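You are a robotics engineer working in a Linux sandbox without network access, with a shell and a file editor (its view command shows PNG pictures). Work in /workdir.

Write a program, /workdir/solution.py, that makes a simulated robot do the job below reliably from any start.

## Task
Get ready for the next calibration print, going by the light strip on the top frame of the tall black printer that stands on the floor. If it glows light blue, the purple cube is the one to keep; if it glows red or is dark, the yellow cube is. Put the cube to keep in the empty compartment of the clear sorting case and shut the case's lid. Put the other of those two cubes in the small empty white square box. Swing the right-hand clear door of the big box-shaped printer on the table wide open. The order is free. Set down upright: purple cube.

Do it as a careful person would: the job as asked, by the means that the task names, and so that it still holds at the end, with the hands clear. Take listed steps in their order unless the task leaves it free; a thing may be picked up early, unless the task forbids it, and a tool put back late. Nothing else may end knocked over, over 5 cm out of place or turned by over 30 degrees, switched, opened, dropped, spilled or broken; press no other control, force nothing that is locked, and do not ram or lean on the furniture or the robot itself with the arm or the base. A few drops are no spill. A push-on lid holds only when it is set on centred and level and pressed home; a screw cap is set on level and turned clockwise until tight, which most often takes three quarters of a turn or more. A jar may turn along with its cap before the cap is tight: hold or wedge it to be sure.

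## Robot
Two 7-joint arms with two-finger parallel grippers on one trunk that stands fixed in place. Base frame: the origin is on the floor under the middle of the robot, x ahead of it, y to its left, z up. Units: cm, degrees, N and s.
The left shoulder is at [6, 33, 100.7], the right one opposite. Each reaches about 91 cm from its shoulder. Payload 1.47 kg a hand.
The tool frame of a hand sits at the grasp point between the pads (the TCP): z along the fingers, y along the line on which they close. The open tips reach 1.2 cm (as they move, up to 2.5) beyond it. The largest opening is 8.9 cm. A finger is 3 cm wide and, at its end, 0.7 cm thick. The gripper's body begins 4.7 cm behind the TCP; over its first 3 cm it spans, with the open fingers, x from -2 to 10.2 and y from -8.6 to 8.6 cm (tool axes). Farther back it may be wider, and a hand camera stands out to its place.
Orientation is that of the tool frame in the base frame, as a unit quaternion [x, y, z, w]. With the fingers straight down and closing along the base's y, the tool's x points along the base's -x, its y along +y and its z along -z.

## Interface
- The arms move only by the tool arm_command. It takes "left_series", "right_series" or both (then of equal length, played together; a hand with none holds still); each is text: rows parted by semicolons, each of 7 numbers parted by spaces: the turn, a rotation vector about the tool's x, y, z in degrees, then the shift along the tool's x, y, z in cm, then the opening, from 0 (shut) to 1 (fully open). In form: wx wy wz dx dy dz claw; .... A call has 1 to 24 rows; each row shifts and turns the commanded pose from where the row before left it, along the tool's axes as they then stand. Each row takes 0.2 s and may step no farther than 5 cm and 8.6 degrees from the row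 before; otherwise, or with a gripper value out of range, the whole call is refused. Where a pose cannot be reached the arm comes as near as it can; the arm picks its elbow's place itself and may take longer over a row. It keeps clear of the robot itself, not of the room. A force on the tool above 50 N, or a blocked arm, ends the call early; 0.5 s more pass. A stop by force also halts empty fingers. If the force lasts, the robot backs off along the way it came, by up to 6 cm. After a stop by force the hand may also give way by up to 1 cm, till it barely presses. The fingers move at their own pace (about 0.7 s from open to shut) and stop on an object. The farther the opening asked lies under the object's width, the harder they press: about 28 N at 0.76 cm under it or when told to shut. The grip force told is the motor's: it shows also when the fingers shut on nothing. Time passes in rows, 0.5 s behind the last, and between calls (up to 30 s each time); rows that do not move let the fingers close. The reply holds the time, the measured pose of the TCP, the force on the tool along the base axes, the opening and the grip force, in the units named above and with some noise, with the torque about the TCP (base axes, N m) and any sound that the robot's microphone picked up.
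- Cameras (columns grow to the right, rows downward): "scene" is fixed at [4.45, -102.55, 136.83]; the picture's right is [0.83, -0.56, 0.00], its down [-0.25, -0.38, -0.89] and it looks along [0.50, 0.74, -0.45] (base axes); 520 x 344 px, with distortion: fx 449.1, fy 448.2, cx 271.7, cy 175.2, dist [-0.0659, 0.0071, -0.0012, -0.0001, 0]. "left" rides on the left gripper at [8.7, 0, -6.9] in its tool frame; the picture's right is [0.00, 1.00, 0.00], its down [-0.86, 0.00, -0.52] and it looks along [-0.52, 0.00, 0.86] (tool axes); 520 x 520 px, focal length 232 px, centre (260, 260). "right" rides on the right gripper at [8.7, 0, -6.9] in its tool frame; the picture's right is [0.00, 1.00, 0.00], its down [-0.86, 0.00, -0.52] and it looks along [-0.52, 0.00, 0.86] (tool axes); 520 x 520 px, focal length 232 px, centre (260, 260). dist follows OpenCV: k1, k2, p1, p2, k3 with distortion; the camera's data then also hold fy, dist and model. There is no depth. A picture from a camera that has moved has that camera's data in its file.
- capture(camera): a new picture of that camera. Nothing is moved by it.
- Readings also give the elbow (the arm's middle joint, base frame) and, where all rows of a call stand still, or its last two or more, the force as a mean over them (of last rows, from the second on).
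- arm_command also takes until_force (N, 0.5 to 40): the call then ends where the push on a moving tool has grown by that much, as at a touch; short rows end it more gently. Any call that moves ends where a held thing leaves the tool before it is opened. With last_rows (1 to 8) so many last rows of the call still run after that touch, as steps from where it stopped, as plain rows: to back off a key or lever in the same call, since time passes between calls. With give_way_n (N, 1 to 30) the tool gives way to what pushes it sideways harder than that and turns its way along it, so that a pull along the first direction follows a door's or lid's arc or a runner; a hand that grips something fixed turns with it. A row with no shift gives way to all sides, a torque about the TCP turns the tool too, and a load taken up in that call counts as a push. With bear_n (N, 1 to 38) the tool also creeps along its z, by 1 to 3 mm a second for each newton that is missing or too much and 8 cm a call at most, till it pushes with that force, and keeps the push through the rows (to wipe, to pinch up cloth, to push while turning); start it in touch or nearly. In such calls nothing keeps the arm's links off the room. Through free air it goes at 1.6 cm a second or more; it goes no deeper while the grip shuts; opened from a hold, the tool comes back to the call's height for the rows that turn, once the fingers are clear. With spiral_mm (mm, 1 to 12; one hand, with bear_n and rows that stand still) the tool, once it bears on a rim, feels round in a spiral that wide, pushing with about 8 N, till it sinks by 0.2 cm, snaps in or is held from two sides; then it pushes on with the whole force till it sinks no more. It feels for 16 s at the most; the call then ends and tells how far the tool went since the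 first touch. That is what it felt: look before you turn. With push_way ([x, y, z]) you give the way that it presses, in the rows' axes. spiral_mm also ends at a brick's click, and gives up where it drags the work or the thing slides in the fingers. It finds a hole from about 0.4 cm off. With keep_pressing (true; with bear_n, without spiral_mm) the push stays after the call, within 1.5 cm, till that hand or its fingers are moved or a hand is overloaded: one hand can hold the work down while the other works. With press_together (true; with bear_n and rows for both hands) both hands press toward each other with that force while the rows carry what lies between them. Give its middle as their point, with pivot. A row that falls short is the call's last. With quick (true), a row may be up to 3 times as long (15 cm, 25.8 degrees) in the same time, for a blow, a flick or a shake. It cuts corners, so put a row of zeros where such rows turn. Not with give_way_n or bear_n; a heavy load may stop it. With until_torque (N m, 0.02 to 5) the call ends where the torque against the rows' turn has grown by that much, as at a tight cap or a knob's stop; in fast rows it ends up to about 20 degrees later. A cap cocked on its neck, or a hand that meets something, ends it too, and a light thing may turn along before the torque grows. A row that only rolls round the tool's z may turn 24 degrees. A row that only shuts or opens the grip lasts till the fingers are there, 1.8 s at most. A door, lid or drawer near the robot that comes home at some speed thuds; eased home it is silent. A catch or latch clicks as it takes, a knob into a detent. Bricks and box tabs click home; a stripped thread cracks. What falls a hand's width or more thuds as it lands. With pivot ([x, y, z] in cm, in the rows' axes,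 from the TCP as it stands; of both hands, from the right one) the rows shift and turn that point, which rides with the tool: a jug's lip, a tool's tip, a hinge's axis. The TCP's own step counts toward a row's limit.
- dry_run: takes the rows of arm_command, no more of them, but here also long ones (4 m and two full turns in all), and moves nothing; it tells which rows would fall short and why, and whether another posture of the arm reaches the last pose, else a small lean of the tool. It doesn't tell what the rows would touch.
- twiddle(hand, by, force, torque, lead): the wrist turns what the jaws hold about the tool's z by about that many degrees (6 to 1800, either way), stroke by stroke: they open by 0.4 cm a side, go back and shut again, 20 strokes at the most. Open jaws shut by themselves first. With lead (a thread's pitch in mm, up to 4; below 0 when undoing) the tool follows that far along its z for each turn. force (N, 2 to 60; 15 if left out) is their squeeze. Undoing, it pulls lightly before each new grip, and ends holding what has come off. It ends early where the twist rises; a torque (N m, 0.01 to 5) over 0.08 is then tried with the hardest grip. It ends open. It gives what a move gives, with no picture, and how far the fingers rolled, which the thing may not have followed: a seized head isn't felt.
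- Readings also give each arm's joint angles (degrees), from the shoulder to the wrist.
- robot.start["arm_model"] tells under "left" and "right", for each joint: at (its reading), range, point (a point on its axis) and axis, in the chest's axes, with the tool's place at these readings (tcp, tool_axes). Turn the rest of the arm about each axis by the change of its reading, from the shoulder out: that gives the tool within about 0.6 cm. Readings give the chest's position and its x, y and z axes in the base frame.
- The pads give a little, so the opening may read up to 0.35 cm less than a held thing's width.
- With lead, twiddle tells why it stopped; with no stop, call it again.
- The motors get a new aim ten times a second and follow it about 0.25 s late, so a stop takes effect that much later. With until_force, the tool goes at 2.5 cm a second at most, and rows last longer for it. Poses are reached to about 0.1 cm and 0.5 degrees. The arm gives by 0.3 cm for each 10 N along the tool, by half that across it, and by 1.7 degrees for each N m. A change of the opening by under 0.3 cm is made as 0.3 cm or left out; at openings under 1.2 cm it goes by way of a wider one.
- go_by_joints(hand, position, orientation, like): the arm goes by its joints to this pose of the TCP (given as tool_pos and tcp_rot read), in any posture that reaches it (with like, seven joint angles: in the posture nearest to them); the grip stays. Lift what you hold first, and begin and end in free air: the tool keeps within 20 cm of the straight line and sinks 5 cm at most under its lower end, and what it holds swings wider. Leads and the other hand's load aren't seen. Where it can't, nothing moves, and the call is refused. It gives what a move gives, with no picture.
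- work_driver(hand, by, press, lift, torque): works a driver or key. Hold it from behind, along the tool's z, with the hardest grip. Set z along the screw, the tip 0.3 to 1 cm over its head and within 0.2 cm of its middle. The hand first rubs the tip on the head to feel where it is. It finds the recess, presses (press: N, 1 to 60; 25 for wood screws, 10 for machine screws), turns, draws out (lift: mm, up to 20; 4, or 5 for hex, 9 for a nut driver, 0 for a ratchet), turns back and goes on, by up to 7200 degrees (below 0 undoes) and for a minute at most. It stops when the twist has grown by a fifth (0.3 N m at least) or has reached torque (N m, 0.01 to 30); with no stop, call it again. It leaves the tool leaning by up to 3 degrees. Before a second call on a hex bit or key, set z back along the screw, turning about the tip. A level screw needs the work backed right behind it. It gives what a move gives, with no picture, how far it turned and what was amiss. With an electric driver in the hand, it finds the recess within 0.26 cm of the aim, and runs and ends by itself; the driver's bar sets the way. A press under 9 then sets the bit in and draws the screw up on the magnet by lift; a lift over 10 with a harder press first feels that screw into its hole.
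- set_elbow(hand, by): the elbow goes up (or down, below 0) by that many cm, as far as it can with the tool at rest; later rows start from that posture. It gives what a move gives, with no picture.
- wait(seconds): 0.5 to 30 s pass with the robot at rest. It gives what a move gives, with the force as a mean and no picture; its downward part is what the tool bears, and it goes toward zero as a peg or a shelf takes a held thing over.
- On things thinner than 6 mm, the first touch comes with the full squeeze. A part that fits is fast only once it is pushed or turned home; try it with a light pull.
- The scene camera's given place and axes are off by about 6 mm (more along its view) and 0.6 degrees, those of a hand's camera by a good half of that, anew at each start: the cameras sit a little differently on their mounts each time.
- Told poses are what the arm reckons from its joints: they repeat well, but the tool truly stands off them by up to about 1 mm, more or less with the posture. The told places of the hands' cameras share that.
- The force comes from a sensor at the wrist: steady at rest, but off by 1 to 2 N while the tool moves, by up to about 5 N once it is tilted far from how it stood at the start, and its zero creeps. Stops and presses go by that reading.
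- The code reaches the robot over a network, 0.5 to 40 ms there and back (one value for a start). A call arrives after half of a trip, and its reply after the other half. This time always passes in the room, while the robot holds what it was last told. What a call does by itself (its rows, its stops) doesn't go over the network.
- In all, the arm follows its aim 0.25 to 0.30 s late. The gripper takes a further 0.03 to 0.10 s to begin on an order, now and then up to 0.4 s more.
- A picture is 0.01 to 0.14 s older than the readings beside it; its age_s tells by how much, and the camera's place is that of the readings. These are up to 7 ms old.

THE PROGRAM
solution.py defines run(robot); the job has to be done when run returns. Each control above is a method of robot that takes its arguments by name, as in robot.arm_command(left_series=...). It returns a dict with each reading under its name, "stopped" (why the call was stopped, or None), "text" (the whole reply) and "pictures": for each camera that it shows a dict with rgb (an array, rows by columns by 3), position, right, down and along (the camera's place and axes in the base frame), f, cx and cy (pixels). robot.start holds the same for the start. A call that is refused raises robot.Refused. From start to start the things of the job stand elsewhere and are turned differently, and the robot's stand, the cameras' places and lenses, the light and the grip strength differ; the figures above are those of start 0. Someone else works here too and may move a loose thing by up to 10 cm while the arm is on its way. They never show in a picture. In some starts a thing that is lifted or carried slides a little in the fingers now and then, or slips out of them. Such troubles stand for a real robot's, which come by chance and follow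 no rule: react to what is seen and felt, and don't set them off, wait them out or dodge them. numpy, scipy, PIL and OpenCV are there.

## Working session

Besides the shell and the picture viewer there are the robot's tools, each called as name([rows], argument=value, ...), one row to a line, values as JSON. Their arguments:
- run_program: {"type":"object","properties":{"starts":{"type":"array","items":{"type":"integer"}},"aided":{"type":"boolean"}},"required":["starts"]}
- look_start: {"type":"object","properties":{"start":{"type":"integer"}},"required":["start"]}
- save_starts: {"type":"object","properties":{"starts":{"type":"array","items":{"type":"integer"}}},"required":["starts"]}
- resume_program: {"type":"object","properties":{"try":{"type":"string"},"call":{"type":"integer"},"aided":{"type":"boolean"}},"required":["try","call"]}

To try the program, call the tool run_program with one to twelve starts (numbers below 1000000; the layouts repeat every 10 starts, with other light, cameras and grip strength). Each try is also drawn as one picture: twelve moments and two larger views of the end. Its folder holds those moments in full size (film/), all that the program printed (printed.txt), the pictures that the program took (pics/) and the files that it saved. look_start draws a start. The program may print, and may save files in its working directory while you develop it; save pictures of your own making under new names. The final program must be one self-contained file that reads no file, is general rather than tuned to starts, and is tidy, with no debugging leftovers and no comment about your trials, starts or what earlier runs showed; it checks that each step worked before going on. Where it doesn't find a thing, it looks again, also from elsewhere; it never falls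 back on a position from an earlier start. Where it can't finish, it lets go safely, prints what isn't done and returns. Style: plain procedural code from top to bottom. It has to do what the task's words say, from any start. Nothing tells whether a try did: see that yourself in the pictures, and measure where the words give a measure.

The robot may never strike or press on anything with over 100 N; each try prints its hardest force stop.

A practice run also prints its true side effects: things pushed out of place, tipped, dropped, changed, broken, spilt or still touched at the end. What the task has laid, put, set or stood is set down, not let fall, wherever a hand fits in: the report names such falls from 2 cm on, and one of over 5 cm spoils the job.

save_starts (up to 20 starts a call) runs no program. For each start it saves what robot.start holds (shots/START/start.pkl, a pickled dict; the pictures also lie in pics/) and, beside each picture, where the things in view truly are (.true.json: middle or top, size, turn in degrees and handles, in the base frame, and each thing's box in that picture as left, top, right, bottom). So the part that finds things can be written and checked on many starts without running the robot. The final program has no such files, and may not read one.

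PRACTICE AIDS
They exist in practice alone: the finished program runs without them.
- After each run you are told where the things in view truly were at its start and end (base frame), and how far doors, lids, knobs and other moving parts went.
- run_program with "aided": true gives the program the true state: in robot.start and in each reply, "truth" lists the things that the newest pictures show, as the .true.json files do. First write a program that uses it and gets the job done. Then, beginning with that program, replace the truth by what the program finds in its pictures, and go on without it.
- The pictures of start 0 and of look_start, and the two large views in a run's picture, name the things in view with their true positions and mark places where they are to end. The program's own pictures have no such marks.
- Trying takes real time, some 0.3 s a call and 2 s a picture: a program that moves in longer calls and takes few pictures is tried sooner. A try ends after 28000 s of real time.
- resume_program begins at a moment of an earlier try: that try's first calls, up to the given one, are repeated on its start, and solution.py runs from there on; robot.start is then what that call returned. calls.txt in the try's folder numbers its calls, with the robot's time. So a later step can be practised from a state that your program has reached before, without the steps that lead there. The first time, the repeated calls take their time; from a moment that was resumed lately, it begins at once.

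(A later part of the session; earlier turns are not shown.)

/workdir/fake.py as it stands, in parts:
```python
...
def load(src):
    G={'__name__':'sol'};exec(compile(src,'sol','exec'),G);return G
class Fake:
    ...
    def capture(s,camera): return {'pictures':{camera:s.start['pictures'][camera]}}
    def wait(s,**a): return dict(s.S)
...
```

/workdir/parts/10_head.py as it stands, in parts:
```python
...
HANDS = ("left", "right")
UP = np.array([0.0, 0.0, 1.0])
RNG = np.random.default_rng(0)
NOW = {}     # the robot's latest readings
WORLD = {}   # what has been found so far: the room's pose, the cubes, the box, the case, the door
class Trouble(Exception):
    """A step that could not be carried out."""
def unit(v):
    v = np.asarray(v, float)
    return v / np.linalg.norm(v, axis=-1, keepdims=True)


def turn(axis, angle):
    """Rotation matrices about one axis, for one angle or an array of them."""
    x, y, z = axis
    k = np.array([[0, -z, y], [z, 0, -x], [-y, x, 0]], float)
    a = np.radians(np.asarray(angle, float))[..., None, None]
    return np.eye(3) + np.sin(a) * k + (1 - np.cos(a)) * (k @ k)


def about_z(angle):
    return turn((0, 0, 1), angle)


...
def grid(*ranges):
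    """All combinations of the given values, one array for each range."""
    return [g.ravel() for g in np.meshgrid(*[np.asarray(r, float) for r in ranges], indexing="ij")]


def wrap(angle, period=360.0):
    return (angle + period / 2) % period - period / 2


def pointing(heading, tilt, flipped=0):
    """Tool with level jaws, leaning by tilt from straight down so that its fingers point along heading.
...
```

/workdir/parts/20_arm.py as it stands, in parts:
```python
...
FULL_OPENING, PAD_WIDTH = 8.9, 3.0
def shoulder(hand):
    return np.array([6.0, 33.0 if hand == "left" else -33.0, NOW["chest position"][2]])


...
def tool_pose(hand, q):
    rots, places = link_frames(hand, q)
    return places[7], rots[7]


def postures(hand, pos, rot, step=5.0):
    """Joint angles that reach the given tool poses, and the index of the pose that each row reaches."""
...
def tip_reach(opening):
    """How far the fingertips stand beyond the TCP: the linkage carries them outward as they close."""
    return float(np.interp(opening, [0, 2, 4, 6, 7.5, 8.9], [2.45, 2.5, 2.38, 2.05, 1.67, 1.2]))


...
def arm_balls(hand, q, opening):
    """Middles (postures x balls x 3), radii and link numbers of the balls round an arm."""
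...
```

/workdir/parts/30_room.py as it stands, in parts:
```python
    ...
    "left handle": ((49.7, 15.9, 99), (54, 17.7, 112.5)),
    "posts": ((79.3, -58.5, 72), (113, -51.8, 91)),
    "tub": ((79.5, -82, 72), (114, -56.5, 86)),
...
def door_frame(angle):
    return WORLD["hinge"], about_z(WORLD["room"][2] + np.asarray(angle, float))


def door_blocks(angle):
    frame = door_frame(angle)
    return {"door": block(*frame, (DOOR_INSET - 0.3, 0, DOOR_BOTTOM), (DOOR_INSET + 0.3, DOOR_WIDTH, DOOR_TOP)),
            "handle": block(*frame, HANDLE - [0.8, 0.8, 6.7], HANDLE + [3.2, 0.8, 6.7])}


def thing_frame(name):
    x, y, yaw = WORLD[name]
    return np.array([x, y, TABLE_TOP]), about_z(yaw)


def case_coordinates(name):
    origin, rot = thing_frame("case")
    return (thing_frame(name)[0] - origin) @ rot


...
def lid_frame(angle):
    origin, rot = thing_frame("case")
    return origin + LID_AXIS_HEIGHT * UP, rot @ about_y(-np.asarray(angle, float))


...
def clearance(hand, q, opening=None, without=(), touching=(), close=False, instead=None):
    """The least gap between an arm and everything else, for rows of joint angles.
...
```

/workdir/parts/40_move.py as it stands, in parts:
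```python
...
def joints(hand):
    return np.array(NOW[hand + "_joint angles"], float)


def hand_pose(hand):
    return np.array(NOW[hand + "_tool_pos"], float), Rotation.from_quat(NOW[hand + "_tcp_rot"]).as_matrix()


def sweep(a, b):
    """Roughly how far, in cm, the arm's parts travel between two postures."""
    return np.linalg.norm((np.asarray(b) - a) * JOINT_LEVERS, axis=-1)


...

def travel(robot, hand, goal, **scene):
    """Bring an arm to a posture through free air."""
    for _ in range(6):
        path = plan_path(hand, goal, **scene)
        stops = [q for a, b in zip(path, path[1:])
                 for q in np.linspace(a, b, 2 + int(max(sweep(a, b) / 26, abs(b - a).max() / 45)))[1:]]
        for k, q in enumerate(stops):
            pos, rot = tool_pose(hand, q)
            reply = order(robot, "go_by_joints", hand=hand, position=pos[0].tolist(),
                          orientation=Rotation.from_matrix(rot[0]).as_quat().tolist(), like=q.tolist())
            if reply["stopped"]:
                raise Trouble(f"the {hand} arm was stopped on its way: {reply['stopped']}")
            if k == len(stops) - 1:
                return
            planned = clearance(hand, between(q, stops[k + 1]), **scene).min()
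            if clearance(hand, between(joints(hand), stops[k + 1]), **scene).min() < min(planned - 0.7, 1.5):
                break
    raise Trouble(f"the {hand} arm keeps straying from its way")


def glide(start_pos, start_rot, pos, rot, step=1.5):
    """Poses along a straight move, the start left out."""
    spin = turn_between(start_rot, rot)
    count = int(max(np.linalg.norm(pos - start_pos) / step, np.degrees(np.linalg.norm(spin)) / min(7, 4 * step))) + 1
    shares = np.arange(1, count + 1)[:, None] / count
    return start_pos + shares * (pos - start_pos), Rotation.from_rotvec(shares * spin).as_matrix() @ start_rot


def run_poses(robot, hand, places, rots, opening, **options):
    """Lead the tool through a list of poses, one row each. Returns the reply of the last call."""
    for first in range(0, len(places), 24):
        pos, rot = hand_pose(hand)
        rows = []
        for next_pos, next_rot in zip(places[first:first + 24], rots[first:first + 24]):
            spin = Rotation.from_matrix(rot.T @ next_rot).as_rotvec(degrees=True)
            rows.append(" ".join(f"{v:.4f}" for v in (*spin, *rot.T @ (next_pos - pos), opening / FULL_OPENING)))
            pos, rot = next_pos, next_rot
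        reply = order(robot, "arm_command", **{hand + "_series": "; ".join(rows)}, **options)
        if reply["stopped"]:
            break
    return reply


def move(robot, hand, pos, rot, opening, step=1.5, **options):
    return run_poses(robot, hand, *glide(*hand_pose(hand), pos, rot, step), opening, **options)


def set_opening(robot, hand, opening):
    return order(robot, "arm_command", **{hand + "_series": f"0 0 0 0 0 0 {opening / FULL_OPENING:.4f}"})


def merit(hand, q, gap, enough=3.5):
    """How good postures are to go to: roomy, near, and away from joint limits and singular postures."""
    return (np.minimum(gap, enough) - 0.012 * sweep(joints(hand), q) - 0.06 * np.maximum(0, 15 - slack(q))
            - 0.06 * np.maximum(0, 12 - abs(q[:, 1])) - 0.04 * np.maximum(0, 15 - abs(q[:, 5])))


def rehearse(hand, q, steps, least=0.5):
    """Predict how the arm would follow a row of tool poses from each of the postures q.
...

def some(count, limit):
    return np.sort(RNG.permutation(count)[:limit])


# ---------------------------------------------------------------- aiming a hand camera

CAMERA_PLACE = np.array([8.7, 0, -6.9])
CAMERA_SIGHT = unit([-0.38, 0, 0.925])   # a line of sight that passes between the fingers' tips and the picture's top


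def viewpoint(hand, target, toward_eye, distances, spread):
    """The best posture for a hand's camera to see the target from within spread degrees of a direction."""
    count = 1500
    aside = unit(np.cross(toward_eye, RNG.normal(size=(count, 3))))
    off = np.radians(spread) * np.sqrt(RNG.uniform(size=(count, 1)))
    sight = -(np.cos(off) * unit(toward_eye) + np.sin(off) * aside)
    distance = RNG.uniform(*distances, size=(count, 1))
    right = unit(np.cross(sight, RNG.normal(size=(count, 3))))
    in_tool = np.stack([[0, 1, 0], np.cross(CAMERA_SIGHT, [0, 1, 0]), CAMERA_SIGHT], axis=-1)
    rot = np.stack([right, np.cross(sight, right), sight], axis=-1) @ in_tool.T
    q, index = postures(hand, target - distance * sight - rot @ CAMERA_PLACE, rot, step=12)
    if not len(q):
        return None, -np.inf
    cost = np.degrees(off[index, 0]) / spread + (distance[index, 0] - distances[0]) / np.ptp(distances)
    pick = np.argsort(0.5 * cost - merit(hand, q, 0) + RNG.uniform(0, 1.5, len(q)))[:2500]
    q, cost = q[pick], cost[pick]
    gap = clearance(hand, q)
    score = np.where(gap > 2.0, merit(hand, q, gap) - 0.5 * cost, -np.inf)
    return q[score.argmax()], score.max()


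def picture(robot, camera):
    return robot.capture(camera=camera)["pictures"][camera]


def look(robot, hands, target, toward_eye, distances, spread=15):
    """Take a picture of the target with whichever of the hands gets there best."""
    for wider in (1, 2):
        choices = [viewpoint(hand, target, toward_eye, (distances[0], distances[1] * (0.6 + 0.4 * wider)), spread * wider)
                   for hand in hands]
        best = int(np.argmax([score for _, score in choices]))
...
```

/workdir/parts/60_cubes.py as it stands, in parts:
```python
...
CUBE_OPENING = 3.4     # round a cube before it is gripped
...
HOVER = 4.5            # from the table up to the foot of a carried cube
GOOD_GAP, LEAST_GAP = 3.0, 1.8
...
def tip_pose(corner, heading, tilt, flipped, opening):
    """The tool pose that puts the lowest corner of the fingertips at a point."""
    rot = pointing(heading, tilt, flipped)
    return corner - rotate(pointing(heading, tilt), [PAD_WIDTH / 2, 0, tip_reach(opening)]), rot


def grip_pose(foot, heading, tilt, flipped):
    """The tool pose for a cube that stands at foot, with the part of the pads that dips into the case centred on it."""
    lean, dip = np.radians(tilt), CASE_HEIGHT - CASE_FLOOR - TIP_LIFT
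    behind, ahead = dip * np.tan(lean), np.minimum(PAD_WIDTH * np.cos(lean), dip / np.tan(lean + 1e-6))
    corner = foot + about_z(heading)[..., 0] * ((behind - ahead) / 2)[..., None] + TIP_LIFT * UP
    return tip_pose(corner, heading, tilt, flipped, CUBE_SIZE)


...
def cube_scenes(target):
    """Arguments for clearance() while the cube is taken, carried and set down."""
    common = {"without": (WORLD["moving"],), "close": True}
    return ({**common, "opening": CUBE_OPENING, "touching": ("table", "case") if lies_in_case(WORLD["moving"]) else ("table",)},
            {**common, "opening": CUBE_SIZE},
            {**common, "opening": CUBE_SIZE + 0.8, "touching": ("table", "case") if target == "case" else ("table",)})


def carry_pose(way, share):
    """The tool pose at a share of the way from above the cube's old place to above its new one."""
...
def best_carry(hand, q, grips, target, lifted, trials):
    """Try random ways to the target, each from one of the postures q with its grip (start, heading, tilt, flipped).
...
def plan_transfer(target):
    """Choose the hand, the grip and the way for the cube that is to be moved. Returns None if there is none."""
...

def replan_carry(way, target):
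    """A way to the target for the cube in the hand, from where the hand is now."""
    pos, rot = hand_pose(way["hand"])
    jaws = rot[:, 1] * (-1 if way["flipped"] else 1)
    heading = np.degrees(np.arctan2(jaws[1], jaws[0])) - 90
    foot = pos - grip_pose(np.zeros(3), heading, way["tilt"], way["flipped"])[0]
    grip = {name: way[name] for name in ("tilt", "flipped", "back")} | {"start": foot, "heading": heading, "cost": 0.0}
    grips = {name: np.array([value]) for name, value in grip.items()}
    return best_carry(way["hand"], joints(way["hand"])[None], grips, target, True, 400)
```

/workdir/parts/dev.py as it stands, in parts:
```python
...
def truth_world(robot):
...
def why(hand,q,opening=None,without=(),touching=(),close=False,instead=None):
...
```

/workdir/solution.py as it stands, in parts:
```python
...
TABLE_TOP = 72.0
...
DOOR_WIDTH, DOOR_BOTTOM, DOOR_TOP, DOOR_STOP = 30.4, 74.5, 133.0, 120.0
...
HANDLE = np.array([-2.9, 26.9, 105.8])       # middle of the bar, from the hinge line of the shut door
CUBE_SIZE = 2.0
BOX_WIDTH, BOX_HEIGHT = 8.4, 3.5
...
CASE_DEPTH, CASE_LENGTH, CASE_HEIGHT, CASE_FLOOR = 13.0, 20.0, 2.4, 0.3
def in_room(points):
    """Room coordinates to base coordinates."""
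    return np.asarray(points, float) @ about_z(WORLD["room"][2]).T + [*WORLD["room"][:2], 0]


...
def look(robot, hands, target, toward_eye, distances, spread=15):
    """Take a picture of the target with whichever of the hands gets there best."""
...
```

```bash
cd /workdir && python - <<'EOF'
s=open('parts/40_move.py').read()
s=s.replace('''def travel(robot, hand, goal, **scene):
    """Bring an arm to a posture through free air."""
''','''def swing_arm(robot, hand, goal, **scene):
    """Bring an arm to a posture by its joints, through free air."""
''')
s=s.replace('''def some(count, limit):
    return np.sort(RNG.permutation(count)[:limit])
''','''def some(count, limit):
    return np.sort(RNG.permutation(count)[:limit])


def path_gap(hand, places, rots, **scene):
    """The least clearance that the arm would have if it followed these poses now."""
    return rehearse(hand, joints(hand)[None], [(pos, rot, scene) for pos, rot in zip(places, rots)])[1].min()


def way_out(hand, q, **scene):
    """The posture at the end of a short straight move from a narrow place into freer air, if it needs one."""
    start_gap = clearance(hand, q, **scene)[0]
    if start_gap > (5.0 if scene.get("close") else 3.5):
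        return None
    (pos,), (rot,) = tool_pose(hand, q)
    shifts = unit(0.5 * UP - 0.5 * rot[:, 2] + RNG.normal(0, 0.6, (120, 3))) * RNG.uniform(3, 9, (120, 1))
    steps = [(pos + share * shifts, rot, scene) for share in np.linspace(0, 1, 7)[1:]]
    trail, gaps = rehearse(hand, np.tile(q, (len(shifts), 1)), steps, min(start_gap, 2.0) - 0.6)
    best = (gaps[-1] + gaps.min(0) + gaps.mean(0)).argmax()
    return trail[-1, best] if gaps[-1, best] > start_gap + 0.3 else None


def leave(robot, hand, **scene):
    """Draw the hand out of a narrow place."""
    out = way_out(hand, joints(hand), **scene)
    if out is not None:
        (pos,), (rot,) = tool_pose(hand, out)
        move(robot, hand, pos, rot, NOW[hand + "_opening"], step=0.5, until_force=12)


def travel(robot, hand, goal, **scene):
    """Bring an arm to a posture, with straight guarded moves where it starts or ends in a narrow place."""
    (pos,), (rot,) = tool_pose(hand, goal)
    direct = glide(*hand_pose(hand), pos, rot)
    if sweep(joints(hand), goal) > 8 or path_gap(hand, *direct, **scene) < 1.8:
        leave(robot, hand, close=True)
        outside = way_out(hand, goal, **scene)
        swing_arm(robot, hand, goal if outside is None else outside, **scene)
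        if outside is None:
            return
    if move(robot, hand, pos, rot, NOW[hand + "_opening"], step=0.5, until_force=12)["stopped"]:
        raise Trouble(f"the {hand} hand met something on its way")


def park(robot, hand):
    """Fold an idle arm away from the door's swing and from the other arm."""
    q1, q2, q4, q6 = grid(np.arange(-160, 161, 10), (-35, -15), (115, 140), (35, 65))
    q = np.c_[q1, q2, 0 * q1, q4, 0 * q1, q6, np.full(len(q1), np.clip(joints(hand)[6], -120, 120))]
    q = np.r_[q, joints(hand)[None]]
    middles, radii, links = arm_balls(hand, q, NOW[hand + "_opening"])
    other = shoulder(HANDS[1 - HANDS.index(hand)]) + 15 * UP
    busy = np.minimum(np.linalg.norm((middles - WORLD["hinge"])[..., :2], axis=-1) - DOOR_WIDTH,
                      np.linalg.norm(middles - other, axis=-1) - 30) - radii
    outreach = np.linalg.norm((middles - shoulder(hand))[..., :2], axis=-1).max(1)
    score = (np.minimum(clearance(hand, q), 4) + 0.25 * np.minimum(busy[:, links > 2].min(1), 22)
             - 0.1 * np.maximum(outreach, 35) - 0.004 * sweep(joints(hand), q))
    if score.argmax() < len(q) - 1:
        travel(robot, hand, q[score.argmax()])
''')
s=s.replace('''def set_opening(robot, hand, opening):
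''','''def set_opening(robot, hand, opening):
''')
s=s.replace('{opening / FULL_OPENING:.4f}"})','{min(opening / FULL_OPENING, 1):.4f}"})').replace('pos - pos), opening / FULL_OPENING)))','pos - pos), min(opening / FULL_OPENING, 1))))')
open('parts/40_move.py','w').write(s)
EOF
cat > parts/65_carry.py <<'EOF'


# ---------------------------------------------------------------- moving a cube

def holds_cube(hand):
    return CUBE_SIZE - 0.5 < NOW[hand + "_opening"] < CUBE_SIZE + 0.7 and NOW[hand + "_gripper_force"] > 5


def lower(robot, hand, pos, rot, opening, beyond=0.0):
    """Go down gently to a pose and a little beyond, until something is touched. Returns the height left over."""
    if not move(robot, hand, pos + 1.8 * UP, rot, opening, step=0.3, until_force=4)["stopped"]:
        move(robot, hand, pos - beyond * UP, rot, opening, step=0.12, until_force=2.5)
    return hand_pose(hand)[0][2] - pos[2]


def rise(robot, hand, height, opening):
    pos, rot = hand_pose(hand)
    return move(robot, hand, pos + height * UP, rot, opening, step=0.6)


def shift_of(name, before):
    """How a thing has moved since it was last seen: a shift in the base frame and a turn."""
    change = np.subtract(WORLD[name], before)
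    return np.array([*change[:2], 0]), wrap(change[2], 360 if name == "case" else 90)


def take_cube(robot, way):
    """Go over the cube, look at it again, grip and lift it. Returns whether it is in the hand."""
    hand, name = way["hand"], WORLD["moving"]
    travel(robot, hand, way["above"], close=True)
    set_opening(robot, hand, CUBE_OPENING)
    before = WORLD[name]
    if name not in note_things(picture(robot, hand)):
        return False
    shift, turned = shift_of(name, before)
    pos, rot = grip_pose(way["start"] + shift, way["heading"] + turned, way["tilt"], way["flipped"])
    path = pos + np.linspace(HOVER, 0, 4)[:, None] * UP, [rot] * 4
    if np.linalg.norm(shift) > 1.2 or abs(turned) > 10 or path_gap(hand, *path, **cube_scenes("table")[0]) < LEAST_GAP - 0.3:
        return False
    move(robot, hand, pos + HOVER * UP, rot, CUBE_OPENING)
    left_over = lower(robot, hand, pos, rot, CUBE_OPENING)
    if left_over < 0.5:
        set_opening(robot, hand, 0)
    if left_over < 0.5 and holds_cube(hand):
        rise(robot, hand, HOVER - left_over, 0)
        return holds_cube(hand)
    set_opening(robot, hand, CUBE_OPENING)
    rise(robot, hand, HOVER - left_over, CUBE_OPENING)
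    return False


def carry_cube(robot, way):
    """Carry the cube in the hand to its target, look at that again, and set the cube down."""
    hand, name, target = way["hand"], WORLD["moving"], way["target"]
    for attempt in range(6):
        if attempt == 4:
            target = "table"
        way = replan_carry(way, target) or replan_carry(way, "table")
        if way is None:
            raise Trouble(f"no clear way to carry the {name} cube")
        target = way["target"]
        length = np.linalg.norm(way["end"] - way["start"]) + 2 * np.linalg.norm(way["bend"])
        shares = np.linspace(0, 1, 2 + int(way["lag"] * max(length / 1.2, abs(way["spin"]) / 5)))[1:]
        run_poses(robot, hand, *carry_pose(way, shares), 0)
        pos, rot = grip_pose(way["end"], way["heading"] + way["spin"], way["tilt"], way["flipped"])
        WORLD[name] = (*foot_under(way)[:2], WORLD[name][2])
        if not holds_cube(hand):
            return
        if np.linalg.norm(hand_pose(hand)[0][:2] - pos[:2]) > 1:
            continue
        if target != "table":
            before = WORLD[target]
            if target not in note_things(picture(robot, hand), held=name):
                continue
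            shift, turned = shift_of(target, before)
            if np.linalg.norm(shift) > 0.8 or abs(turned) > (4 if target == "case" else 15):
                continue
            spin = about_z(turned if target == "case" else 0)
            pos, rot = thing_frame(target)[0] + spin @ (pos + shift - thing_frame(target)[0]), spin @ rot
            move(robot, hand, np.r_[pos[:2], hand_pose(hand)[0][2]], rot, 0)
        left_over = lower(robot, hand, pos, rot, 0, beyond=0.5)
        if left_over < 0.9 or not holds_cube(hand):
            set_opening(robot, hand, CUBE_SIZE + 0.8)
            rise(robot, hand, TABLE_TOP + HOVER - way["end"][2] - left_over, CUBE_SIZE + 0.8)
            return
        rise(robot, hand, TABLE_TOP + HOVER - way["end"][2] - left_over, 0)
    raise Trouble(f"found no place to set the {name} cube down")


def is_placed(name, target):
    if target == "case":
        x, y, _ = case_coordinates(name)
        return 1 < x < CASE_DEPTH - 1 and abs(y - WORLD["compartment"]) < 1.8
    origin, rot = thing_frame("box")
    return abs((thing_frame(name)[0] - origin) @ rot).max() < BOX_WIDTH / 2 - 0.8


def put_cube(robot, name, target):
    """Put a cube in the case or the box, and see that it is there."""
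    WORLD["moving"] = name
    for _ in range(12):
        if is_placed(name, target):
            return
        way = plan_transfer(target) or plan_transfer("table")
        if way is None:
            raise Trouble(f"the {name} cube can't be reached")
        if take_cube(robot, way):
            carry_cube(robot, way)
        set_opening(robot, way["hand"], CUBE_OPENING + 1)
        if name not in note_things(picture(robot, way["hand"])):
            search(robot, name)
    raise Trouble(f"the {name} cube would not go in the {target}")
EOF
python - <<'EOF'
s=open('/workdir/parts/60_cubes.py').read()
a=s.index('def replan_carry')
s=s[:a]+'''def heading_now(way):
    jaws = hand_pose(way["hand"])[1][:, 1] * (-1 if way["flipped"] else 1)
    return np.degrees(np.arctan2(jaws[1], jaws[0])) - 90


def foot_under(way):
    """Where the foot of a cube would be that the hand holds as planned."""
    return hand_pose(way["hand"])[0] - grip_pose(np.zeros(3), heading_now(way), way["tilt"], way["flipped"])[0]


def replan_carry(way, target):
    """A way to the target for the cube in the hand, from where the hand is now."""
    grip = {"start": foot_under(way), "heading": heading_now(way), "cost": 0.0,
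            **{name: way[name] for name in ("tilt", "flipped", "back")}}
    grips = {name: np.array([value]) for name, value in grip.items()}
    return best_carry(way["hand"], joints(way["hand"])[None], grips, target, True, 400)
'''
open('/workdir/parts/60_cubes.py','w').write(s)
EOF
cat > parts/70_lid.py <<'EOF'


# ---------------------------------------------------------------- the lid

LID_REACH = 11.2    # from the hinge to where the fingertips bear on the lid
LID_PRESS = 10.0    # the lid is pushed by its arc down to this angle, and from there straight down


def lid_pose(push, angle, back=0.0):
    """The pose of the shut fingers with their lower corner on the lid's arc, or drawn back from there."""
    origin, rot = lid_frame(angle)
    corner = origin + LID_REACH * rot[..., 0] + np.asarray(push["side"])[..., None] * rot[..., 1]
    pos, tool = tip_pose(corner, WORLD["case"][2] + 180 + push["swivel"], push["tilt"], push["flipped"], 0)
    return pos - back * tool[..., 2], tool


def plan_lid_push():
    """Choose how to hook the shut fingers over the lid's upper edge and draw it forward and down."""
    names = ("start", "side", "swivel", "tilt", "flipped")
    pushes = dict(zip(names, grid(WORLD["lid"] + np.array([12, 16, 20, 25]), np.arange(-7, 7.1, 1.75), (-20, 0, 20),
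                                  np.arange(5, 46, 5), (0, 1))))
    free = {"opening": 0, "close": True}
    pushing = {**free, "without": ("lid",), "touching": ("case",)}
    plans = []
    for hand in HANDS:
        q, index = postures(hand, *lid_pose(pushes, pushes["start"]), step=12)
        pick = some(len(q), 15000)
        if not len(pick):
            continue
        q, index = q[pick], index[pick]
        gap = clearance(hand, q, **free)
        cost = 0.06 * abs(pushes["side"]) + 0.015 * abs(pushes["swivel"]) + 0.01 * abs(pushes["tilt"] - 20)
        pick = np.argsort(cost[index] - merit(hand, q, gap) + RNG.uniform(0, 0.5, len(q)))[:800]
        q, push, cost = q[pick], {name: values[index[pick]] for name, values in pushes.items()}, cost[index[pick]]
        trail, entry = rehearse(hand, q, [(*lid_pose(push, push["start"], back), free) for back in (0, 1.5, 3, 5)])
        arc = rehearse(hand, q, [(*lid_pose(push, share * push["start"]), pushing) for share in np.linspace(1, 0, 13)])[1]
        gap = np.minimum(entry.min(0), arc.min(0))
        score = np.where(gap > LEAST_GAP, merit(hand, q, gap) - cost, -np.inf)
        best = score.argmax()
        if np.isfinite(score[best]):
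            plans.append({"score": score[best], "gap": gap[best], "hand": hand, "outside": trail[-1, best],
                          **{name: values[best] for name, values in push.items()}})
    return max(plans, key=lambda plan: plan["score"], default=None)
EOF
cat > parts/80_door.py <<'EOF'


# ---------------------------------------------------------------- the door

DOOR_GOAL = DOOR_STOP - 4
HANDLE_OPENING, HANDLE_WIDTH = 5.0, 1.8
HANDLE_DEPTH = 1.5    # from the fingertips back to the bar's middle


def handle_pose(grip, angle, back=0.0):
    """The tool pose that holds the door's handle at a door angle, or one drawn back from there."""
    origin, rot = door_frame(angle)
    tool = rot @ pointing(grip["swivel"], grip["tilt"], grip["flipped"])
    bar = origin + rot @ HANDLE + np.asarray(grip["rise"])[..., None] * UP
    return bar - tool[..., 2] * (tip_reach(HANDLE_WIDTH) - HANDLE_DEPTH + back), tool


def door_scene(angle, opening, alone=False):
    return {"opening": opening, "close": True, "touching": ("handle",), "instead": door_blocks(angle),
            "without": ("other arm",) if alone else ()}


def door_angles(start):
    return np.linspace(start, DOOR_GOAL, 2 + int(abs(DOOR_GOAL - start) / 6))


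def plan_pull():
    """Choose the hand and the grip that take the door farthest open in one go."""
    grips = dict(zip(("swivel", "tilt", "flipped", "rise"),
                     grid(np.arange(-50, 51, 10), np.arange(40, 141, 10), (0, 1), (-1.5, 0, 1.5))))
    angles, plans = door_angles(WORLD["door"]), []
    for hand in HANDS:
        q, index = postures(hand, *handle_pose(grips, angles[0]), step=12)
        pick = some(len(q), 12000)
        if not len(pick):
            continue
        pick = pick[clearance(hand, q[pick], **door_scene(angles[0], HANDLE_OPENING, True)) > LEAST_GAP + 0.3]
        pick = pick[some(len(pick), 4000)]
        q, grip = q[pick], {name: values[index[pick]] for name, values in grips.items()}
        trail, gaps = rehearse(hand, q, [(*handle_pose(grip, angle), door_scene(angle, HANDLE_WIDTH, True))
                                         for angle in angles], LEAST_GAP + 0.3)
        last = np.isfinite(gaps).sum(0) - 1
        for k in np.argsort(-(angles[last] + 3 * np.minimum(gaps, 4).min(0, where=np.isfinite(gaps), initial=4)))[:40]:
            one = {name: values[k] for name, values in grip.items()}
            ends = [rehearse(hand, trail[n, k][None], [(*handle_pose(one, angles[n], back), door_scene(
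                angles[n], HANDLE_OPENING, True)) for back in (0, 2, 4)]) for n in (0, last[k])]
            gap = min(gaps[:last[k] + 1, k].min(initial=9), *(end[1].min() for end in ends))
            if last[k] > 0 and gap > LEAST_GAP:
                score = (angles[last[k]] / 8 + merit(hand, q[k][None], gap)[0] - 0.015 * abs(one["swivel"])
                         - 0.01 * abs(one["tilt"] - 90))
                plans.append({"score": score, "gap": gap, "hand": hand, "outside": ends[0][0][-1, 0], "end": angles[last[k]],
                              "final": ends[1][0][-1, 0], **one})
    return max(plans, key=lambda plan: plan["score"], default=None)
EOF
cat > t8.py <<'EOF'
import fake,glob,time,sys,numpy as np
src=''.join(open(f).read() for f in sorted(glob.glob('parts/[1-8]*.py')))+open('parts/dev.py').read()
def sh(w): return w and {k:(np.round(v,1) if k!='hand' else v).__str__() for k,v in w.items()}
for i in map(int,sys.argv[1:]):
    G=fake.load(src);r=fake.Fake(G,i);G['truth_world'](r);W=G['WORLD']
    t0=time.time();w=G['plan_lid_push']();print(i,'lid %.1f'%(time.time()-t0),sh(w))
    W['lid']=0
    for k in range(3):
        t0=time.time();w=G['plan_pull']();print(i,'door %.1f'%(time.time()-t0),sh(w))
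        if not w or w['end']>110: break
        W['door']=w['end']
EOF
python t8.py 0 1 2 3 4
```

```text
0 lid 2.2 {'score': '0.4', 'gap': '2.6', 'hand': 'right', 'outside': '[  6.2  43.6 -37.2  79.9  34.   41.1 -14.7]', 'start': '116.0', 'side': '7.0', 'swivel': '0.0', 'tilt': '25.0', 'flipped': '1.0'}
0 door 3.7 None
1 lid 1.5 {'score': '0.1', 'gap': '2.6', 'hand': 'right', 'outside': '[-11.2  50.  -13.3  61.2  10.6  44.9   0.5]', 'start': '116.0', 'side': '7.0', 'swivel': '0.0', 'tilt': '25.0', 'flipped': '1.0'}
1 door 4.0 None
2 lid 2.2 {'score': '0.4', 'gap': '2.6', 'hand': 'left', 'outside': '[-17.5  53.7  22.5  56.  -31.   50.8  28.7]', 'start': '116.0', 'side': '7.0', 'swivel': '0.0', 'tilt': '25.0', 'flipped': '1.0'}
2 door 1.8 None
3 lid 2.3 {'score': '0.8', 'gap': '2.6', 'hand': 'right', 'outside': '[-27.9  29.4  -0.2  88.9   1.5  46.8  -5. ]', 'start': '112.0', 'side': '7.0', 'swivel': '0.0', 'tilt': '15.0', 'flipped': '1.0'}
3 door 3.3 None
4 lid 2.2 {'score': '0.6', 'gap': '2.0', 'hand': 'right', 'outside': '[ 133.2  -58.5 -112.2   76.   -72.6   61.9 -130.2]', 'start': '112.0', 'side': '-3.5', 'swivel': '0.0', 'tilt': '25.0', 'flipped': '0.0'}
4 door 3.8 None
```

```bash
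cd /workdir && cat > t9.py <<'EOF'
import fake,glob,time,sys,numpy as np
src=''.join(open(f).read() for f in sorted(glob.glob('parts/[1-8]*.py')))+open('parts/dev.py').read()
G=fake.load(src);r=fake.Fake(G,0);G['truth_world'](r);W=G['WORLD'];globals().update({k:G[k] for k in G if not k.startswith('__')})
for tilt in (50,70,90):
    g=dict(swivel=0.,tilt=tilt,flipped=0,rise=0.)
    q,_=postures('right',*handle_pose(g,0.))
    sc=door_scene(0.,HANDLE_OPENING,True);gap=clearance('right',q,**sc);b=gap.argmax();print(tilt,len(q),gap[b],why('right',q[b],**sc))
for side in (-7,-3.5,0,7):
  for st in (112,120):
    p=dict(side=side,swivel=0.,tilt=25.,flipped=0)
    q,_=postures('right',*lid_pose(p,st));sc=dict(opening=0,close=True);gap=clearance('right',q,**sc);b=gap.argmax();print(side,st,len(q),gap[b],why('right',q[b],**sc))
EOF
python t9.py
```

```text
50 69 3.086158275604248 [(3.1, 'door', 'L9', 'raw 1.4'), (3.1, 'printer', 'L9', 'raw 1.4'), (3.3, 'handle', 'L7', 'raw 2.5')]
70 95 3.283507823944092 [(3.3, 'door', 'L9', 'raw 1.6'), (3.3, 'mast', 'L3', 'raw 3.3'), (3.3, 'printer', 'L9', 'raw 1.6')]
90 98 3.6299967765808105 [(3.6, 'door', 'L9', 'raw 1.9'), (3.6, 'left handle', 'L9', 'raw 1.9'), (3.6, 'printer', 'L9', 'raw 1.9')]
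-7 112 20 2.180929183959961 [(2.2, 'lid', 'L9', 'raw 0.5'), (2.9, 'posts', 'L8', 'raw 1.4'), (9.1, 'tub', 'L8', 'raw 7.6')]
-7 120 16 1.8636280298233032 [(1.9, 'posts', 'L8', 'raw 0.4'), (2.9, 'lid', 'L8', 'raw 1.4'), (8.1, 'tub', 'L8', 'raw 6.6')]
-3.5 112 20 1.9574828147888184 [(2.0, 'posts', 'L8', 'raw 0.5'), (2.2, 'lid', 'L9', 'raw 0.5'), (7.0, 'tub', 'L9', 'raw 5.3')]
-3.5 120 21 0.8488887548446655 [(0.8, 'posts', 'L8', 'raw -0.7'), (2.9, 'lid', 'L8', 'raw 1.4'), (6.2, 'tub', 'L8', 'raw 4.7')]
0 112 26 1.1696102619171143 [(1.2, 'posts', 'L9', 'raw -0.5'), (2.2, 'lid', 'L9', 'raw 0.5'), (3.8, 'tub', 'L9', 'raw 2.1')]
0 120 24 0.6499999761581421 [(0.6, 'posts', 'L8', 'raw -0.9'), (2.9, 'lid', 'L8', 'raw 1.4'), (3.1, 'tub', 'L9', 'raw 1.4')]
7 112 28 2.180929660797119 [(2.2, 'lid', 'L9', 'raw 0.5'), (3.3, 'tub', 'L9', 'raw 1.6'), (3.5, 'socket bar', 'L5', 'raw 3.5')]
7 120 26 2.0338521003723145 [(2.0, 'tub', 'L9', 'raw 0.3'), (2.5, 'posts', 'L7', 'raw 1.7'), (2.9, 'lid', 'L8', 'raw 1.4')]
```

```bash
cd /workdir && python - <<'EOF'
s=open('parts/80_door.py').read()
s=s.replace('''        last = np.isfinite(gaps).sum(0) - 1
        for k in np.argsort(-(angles[last] + 3 * np.minimum(gaps, 4).min(0, where=np.isfinite(gaps), initial=4)))[:40]:
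''','''        last = np.maximum(np.isfinite(gaps).sum(0) - 1, 0)
        least = gaps.min(0, where=np.isfinite(gaps), initial=9)
        score = angles[last] / 8 + merit(hand, q, least) - 0.015 * abs(grip["swivel"]) - 0.01 * abs(grip["tilt"] - 90)
        for k in np.argsort(-score)[:40]:
''')
s=s.replace('''            gap = min(gaps[:last[k] + 1, k].min(initial=9), *(end[1].min() for end in ends))
            if last[k] > 0 and gap > LEAST_GAP:
                score = (angles[last[k]] / 8 + merit(hand, q[k][None], gap)[0] - 0.015 * abs(one["swivel"])
                         - 0.01 * abs(one["tilt"] - 90))
                plans.append({"score": score, "gap": gap,''','''            gap = min(least[k], *(end[1].min() for end in ends))
            if last[k] > 0 and gap > LEAST_GAP:
                plans.append({"score": score[k] + gap - least[k], "gap": gap,''')
open('parts/80_door.py','w').write(s)
s=open('parts/30_room.py').read()
s=s.replace('"posts": ((79.3, -58.5, 72), (113, -51.8, 91)),','"first post": ((79.1, -58, 72), (85, -52.1, 87)),\n    "posts": ((86, -59, 72), (113, -51.8, 91)),')
open('parts/30_room.py','w').write(s)
EOF
python t8.py 0 1 2 3 4
```

```text
0 lid 2.2 {'score': '1.2', 'gap': '3.3', 'hand': 'right', 'outside': '[ 148.7  -56.7 -137.4   56.4  -46.    60.6   31.7]', 'start': '120.0', 'side': '-5.2', 'swivel': '0.0', 'tilt': '20.0', 'flipped': '1.0'}
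0 door 3.9 {'score': '14.3', 'gap': '2.3', 'hand': 'right', 'outside': '[-42.9 -50.2  77.9 115.6  35.4  33.7  18. ]', 'end': '116.0', 'final': '[  60.6  -37.   -66.2  112.6    9.9  111.5 -116.5]', 'swivel': '10.0', 'tilt': '50.0', 'flipped': '1.0', 'rise': '1.5'}
1 lid 1.4 {'score': '0.3', 'gap': '3.0', 'hand': 'right', 'outside': '[  4.6  58.2 -27.3  54.5  20.   42.3   7.8]', 'start': '125.0', 'side': '-5.2', 'swivel': '0.0', 'tilt': '30.0', 'flipped': '1.0'}
1 door 4.2 {'score': '14.7', 'gap': '2.3', 'hand': 'right', 'outside': '[ 79.9  16.6 -22.7  97.8 117.  -32.3 -93.9]', 'end': '116.0', 'final': '[  95.1  -45.4  -90.6   97.     6.3  117.6 -115.1]', 'swivel': '20.0', 'tilt': '60.0', 'flipped': '1.0', 'rise': '0.0'}
2 lid 1.8 {'score': '1.2', 'gap': '3.3', 'hand': 'left', 'outside': '[ -6.1  56.  -21.   50.1  18.4  56.5  -1.8]', 'start': '120.0', 'side': '-5.2', 'swivel': '0.0', 'tilt': '20.0', 'flipped': '1.0'}
2 door 1.8 {'score': '9.0', 'gap': '2.2', 'hand': 'left', 'outside': '[ -3.3 -68.9 -45.3 136.2 122.5 -42.6  17. ]', 'end': '69.6', 'final': '[-66.6 -56.   59.1 137.9 165.1 -80.7  93.2]', 'swivel': '0.0', 'tilt': '60.0', 'flipped': '0.0', 'rise': '0.0'}
2 door 3.6 {'score': '16.0', 'gap': '2.8', 'hand': 'left', 'outside': '[-18.8 -56.3  44.7 149.9 -27.2 110.7 110.3]', 'end': '116.0', 'final': '[-120.7  -42.2  112.    81.4   -4.7  141.2  133.3]', 'swivel': '0.0', 'tilt': '70.0', 'flipped': '1.0', 'rise': '1.5'}
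3 lid 2.1 {'score': '1.7', 'gap': '3.5', 'hand': 'right', 'outside': '[-34.6  39.7  25.9  74.7 -20.5  59.8  17.5]', 'start': '116.0', 'side': '-5.2', 'swivel': '0.0', 'tilt': '10.0', 'flipped': '1.0'}
3 door 3.6 {'score': '11.2', 'gap': '2.0', 'hand': 'right', 'outside': '[ 58.1 -27.7   3.3 145.5 -91.5  37.4 110.1]', 'end': '92.8', 'final': '[  66.4  -61.2  -69.2  134.9 -165.3  -86.    84.1]', 'swivel': '20.0', 'tilt': '70.0', 'flipped': '1.0', 'rise': '1.5'}
3 door 1.8 {'score': '15.6', 'gap': '2.9', 'hand': 'right', 'outside': '[  9.1 -54.4 -56.6 150.8  25.4 113.9  66.4]', 'end': '116.0', 'final': '[ 55.4 -37.1 -86.6 120.1  15.7 128.7  51.5]', 'swivel': '10.0', 'tilt': '80.0', 'flipped': '0.0', 'rise': '1.5'}
4 lid 1.9 {'score': '1.3', 'gap': '3.3', 'hand': 'right', 'outside': '[ 156.1  -51.6 -147.7   60.8  -37.3   56.8 -146.1]', 'start': '120.0', 'side': '-5.2', 'swivel': '0.0', 'tilt': '20.0', 'flipped': '0.0'}
4 door 4.4 {'score': '15.3', 'gap': '2.4', 'hand': 'right', 'outside': '[ 66.7  18.4   3.8  95.7 -76.2  74.  110.4]', 'end': '116.0', 'final': '[  89.1  -51.6  -88.7  112.2 -162.7  -84.3   78.7]', 'swivel': '-10.0', 'tilt': '70.0', 'flipped': '1.0', 'rise': '1.5'}
```

```bash
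cd /workdir && cat >> parts/dev.py <<'EOF'
import pickle as _pk
_LOG=[]
def picture(robot,camera):
    r=robot.capture(camera=camera);p=r['pictures'][camera];p['truth']=r.get('truth');p['camera']=camera
    if camera in HANDS: p['hand']=hand_pose(camera);p['opening']=NOW[camera+'_opening']
    p['world']=dict(WORLD);p['time']=NOW['time']
    if hasattr(robot,'call'):
        _LOG.append(1);_pk.dump(p,open('shot%02d.pkl'%len(_LOG),'wb'))
    print('  picture',len(_LOG),camera)
    return p
def name_of(t):
    n=t['name']
    if n=='test cube':
        if t['size'][2]>2.05: return 'purple'
        g=WORLD.get('green')
        return 'green' if g and np.hypot(t['centre'][0]-g[0],t['centre'][1]-g[1])<1.5 else 'yellow'
    return {'mould box':'box','sorting case lid':'case'}.get(n)
EOF
cat > parts/stub.py <<'EOF'
def note_things(p,held=None):
    seen=set()
    for t in p.get('truth') or []:
        n=name_of(t)
        if n==held and n:
            pos,rot=p['hand'];print('   held',(np.array(t['centre'])-pos)@rot,'tilt',t['tilt'])
        if not n or n==held: continue
        new=(*t['pivot'][:2],np.degrees(np.arctan2(t['axis'][1],t['axis'][0]))+90) if n=='case' else (*t['centre'][:2],t['yaw'])
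        if n in WORLD and np.hypot(*np.subtract(new,WORLD[n])[:2])>0.15: print('   MOVED',n,np.array(WORLD[n]),'->',np.array(new),t.get('tilt'),t['centre'][2])
        WORLD[n]=new;seen.add(n)
    print('   seen',seen)
    return seen
def search(robot,name):
    print('SEARCH',name)
    for t in ([70,-32,72],[80,-38,72],[62,-45,72]):
        if name in note_things(look(robot,HANDS,in_room(t),about_z(WORLD['room'][2])@[-0.4,-0.2,1],(26,36))): return
    raise Trouble('lost '+name)
EOF
cat > x4.py <<'EOF'
def tr(robot,hand,*names):
    for c in ('scene',hand):
        for t in picture(robot,c)['truth']:
            if any(n in t['name'] for n in names): print('   TRUTH',t['name'],t['centre'],t.get('now'),t.get('yaw'),t.get('axis'))
def run(robot):
    NOW.update(robot.start);truth_world(robot);print(WORLD)
    park(robot,'left')
    put_cube(robot,'purple','case')
    put_cube(robot,'yellow','box')
    push=plan_lid_push();hand=push['hand'];print(push)
    leave(robot,hand,close=True);set_opening(robot,hand,0)
    travel(robot,hand,push['outside'],close=True)
    picture(robot,hand)
    move(robot,hand,*lid_pose(push,push['start']),0,step=0.4,until_force=3)
    a=push['start']
    for b in (95,75,55,35,15):
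        run_poses(robot,hand,*lid_pose(push,np.linspace(a,b,10)[1:]),0,until_force=8);a=b
        tr(robot,hand,'sorting case')
    pos,rot=lid_pose(push,0.)
    move(robot,hand,pos-UP*.5,rot,0,step=0.1,until_force=2);print('h',hand_pose(hand)[0]-pos);tr(robot,hand,'sorting case')
    for f in (5,10,15):
        move(robot,hand,pos-UP*1.,rot,0,step=0.08,until_force=f);print('h',hand_pose(hand)[0]-pos);tr(robot,hand,'sorting case')
    rise(robot,hand,5,0);tr(robot,hand,'sorting case')
    WORLD['lid']=0.
    grip=plan_pull();hand=grip['hand'];print(grip)
    set_opening(robot,hand,HANDLE_OPENING)
    travel(robot,hand,grip['outside'],close=True);picture(robot,hand)
    move(robot,hand,*handle_pose(grip,0.),HANDLE_OPENING,step=0.4,until_force=4);picture(robot,hand)
    set_opening(robot,hand,0)
    a=0
    for b in [1,2,4,8]+list(range(20,117,12)):
        P=[handle_pose(grip,x) for x in np.linspace(a,b,7)[1:]];a=b
        r=run_poses(robot,hand,[p for p,_ in P],[p for _,p in P],0);WORLD['door']=b
        print('door',b,'F door',np.array(NOW[hand+'_contact_force'])@door_frame(b)[1],NOW[hand+'_moment'],why(hand,joints(hand),close=True,touching=('handle',)))
        if r['stopped']: break
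    set_opening(robot,hand,HANDLE_OPENING)
    move(robot,hand,*handle_pose(grip,a,4),HANDLE_OPENING,step=0.5);tr(robot,hand,'right door')
    robot.wait(seconds=5)
EOF
cat > mk.sh <<'EOF'
cat parts/[1-8]*.py parts/dev.py "$@" > solution.py
EOF
sh mk.sh parts/stub.py x4.py
```

```text
(no output)
```

run_program(starts=[0], aided=true)

```text
start 0: the program crashed; ended at 130 s after 69 calls; force stops 0; side effects: none; picture: runs/008_start0/film.png
truly, at the start (base frame, cm): test cube middle [63.4, -29.2, 73.1], turned -94.0 degrees; sorting case compartment top [67.5, -50.8, 72.3], turned -114.0 degrees; sorting case lid middle [75.4, -51.6, 81.0], turned to 100.0 degrees (shut 0.0, open 170.0); test cube middle [67.0, -32.4, 73.0], turned -3.0 degrees; mould box middle [86.3, -32.1, 73.8], turned -116.0 degrees; cube printer right door middle [54.1, -1.0, 103.7], turned to 0.0 degrees (shut 0.0, open 120.0); cube printer left door middle [54.1, 27.7, 103.7], turned to 0.0 degrees (shut 0.0, open 120.0); delta printer plug middle [49.0, -66.6, 115.9], turned -150.0 degrees
truly, at the end (base frame, cm): test cube middle [66.4, -50.3, 73.4], turned -24.0 degrees; sorting case compartment top [67.5, -50.8, 72.3], turned -114.0 degrees; sorting case lid middle [75.4, -51.6, 81.0], turned to 100.0 degrees (shut 0.0, open 170.0); test cube middle [86.3, -32.2, 73.4], turned -15.0 degrees; mould box middle [86.3, -32.1, 73.8], turned -116.0 degrees; cube printer right door middle [54.1, -1.0, 103.7], turned to 0.0 degrees (shut 0.0, open 120.0); printed post middle [82.0, -55.0, 79.5], turned -106.0 degrees; printed post middle [89.5, -55.0, 80.8], turned -106.0 degrees; hexagon tile middle [88.0, -50.0, 72.1], turned -90.0 degrees; cap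 bolt middle [74.3, -42.9, 72.7], turned -98.0 degrees; slot nut middle [72.2, -47.5, 72.5], turned -98.0 degrees; printed post middle [98.2, -55.7, 81.2], turned -106.0 degrees; cap bolt middle [71.1, -41.5, 72.7], turned -106.0 degrees; sorting case middle [68.5, -48.5, 73.1], turned -114.0 degrees; clear air-filled bag middle [87.0, -69.0, 84.4]; cap bolt middle [68.2, -56.6, 72.7], turned -98.0 degrees
truly, parts that move: sorting case lid turns from 0 (shut) to 170 (open) degrees: 100 at the start, 100 to 100 on the way, 100 at the end; cube printer right door turns from 0 (shut) to 120 (open) degrees: 0 at the start, 0 to 0 on the way, 0 at the end; cube printer left door turns from 0 (shut) to 120 (open) degrees: 0 at the start, 0 to 0 on the way, 0 at the end
lies on the row's line, as far along as the tool got ["stopped in row 18 (right hand): the force on the tool changed by as much as was asked; the commanded pose now lies on the row's line, as far along as the tool got"]
  t=111.4 arm r p [85.78, -31.98, 75.6] q [  -3   81   19   30  -29   53 -154] F [-0.1, -0.7, 0.3] o 2.81 g 0.0 rows 1 {}  
  t=113.3 arm r p [85.79, -31.95, 79.7] q [  -4   75   19   33  -29   55 -154] F [-0.1, -0.5, 0.3] o 2.81 g 0.0 rows 7 {}  
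  t=114.3 arm r p [85.79, -31.96, 79.73] q [  -4   75   19   33  -29   55 -154] F [-0.1, -0.6, 0.3] o 4.41 g 0.1 rows 1 {}  
  picture 8 right
   seen {'case', 'purple', 'green', 'yellow', 'box'}
{'score': np.float64(2.608191332856085), 'gap': np.float64(3.333685874938965), 'hand': 'right', 'outside': array([ -26.72,   53.68,   31.8 ,   57.07,  -35.81,   57.44, -151.29]), 'start': np.float64(120.0), 'side': np.float64(-5.25), 'swivel': np.float64(0.0), 'tilt': np.float64(20.0), 'flipped': np.float64(0.0)}
  t=119.2 arm r p [82.9, -32.42, 86.58] q [  -9   57   21   56  -29   52 -150] F [-0.5, -0.6, -0.6] o 4.41 g 0.0 rows 15 {'until_force': 12}  
  t=120.4 arm r p [82.91, -32.46, 86.62] q [  -9   57   21   56  -29   52 -150] F [-0.1, -0.3, 0.3] o 0.0 g 17.8 rows 1 {}  
  t=122.3 go_ r p [78.75, -43.02, 98.46] q [ -24   44   32   61  -33   62 -148] F [-0.1, -0.8, 0.1] o 0.0 g 18.0 err 1.7 gap 7.0  
  t=127.2 arm r p [80.41, -48.07, 91.7] q [ -26   53   30   58  -34   57 -152] F [-0.4, -0.8, 0.2] o 0.0 g 17.6 rows 18 {'until_force': 12}  
  picture 9 right
  t=130.4 arm r p [82.08, -48.87, 86.92] q [ -24   60   28   51  -35   55 -152] F [-0.3, -0.3, 0.4] o 0.0 g 17.6 rows 13 {'until_force': 3}  
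Traceback (most recent call last):
  File "solution.py", line 1081, in run
    run_poses(robot,hand,*lid_pose(push,np.linspace(a,b,10)[1:]),0,until_force=8);a=b
    ~~~~~~~~~^^^^^^^^^^^^^^^^^^^^^^^^^^^^^^^^^^^^^^^^^^^^^^^^^^^^^^^^^^^^^^^^^^^^
  File "solution.py", line 499, in run_poses
    spin = Rotation.from_matrix(rot.T @ next_rot).as_rotvec(degrees=True)
           ~~~~~~~~~~~~~~~~~~~~^^^^^^^^^^^^^^^^^^
  File "scipy/spatial/transform/_rotation.pyx", line 1128, in scipy.spatial.transform._rotation.Rotation.from_matrix
ValueError: Expected `matrix` to have shape (3, 3) or (N, 3, 3), got (3,)
```

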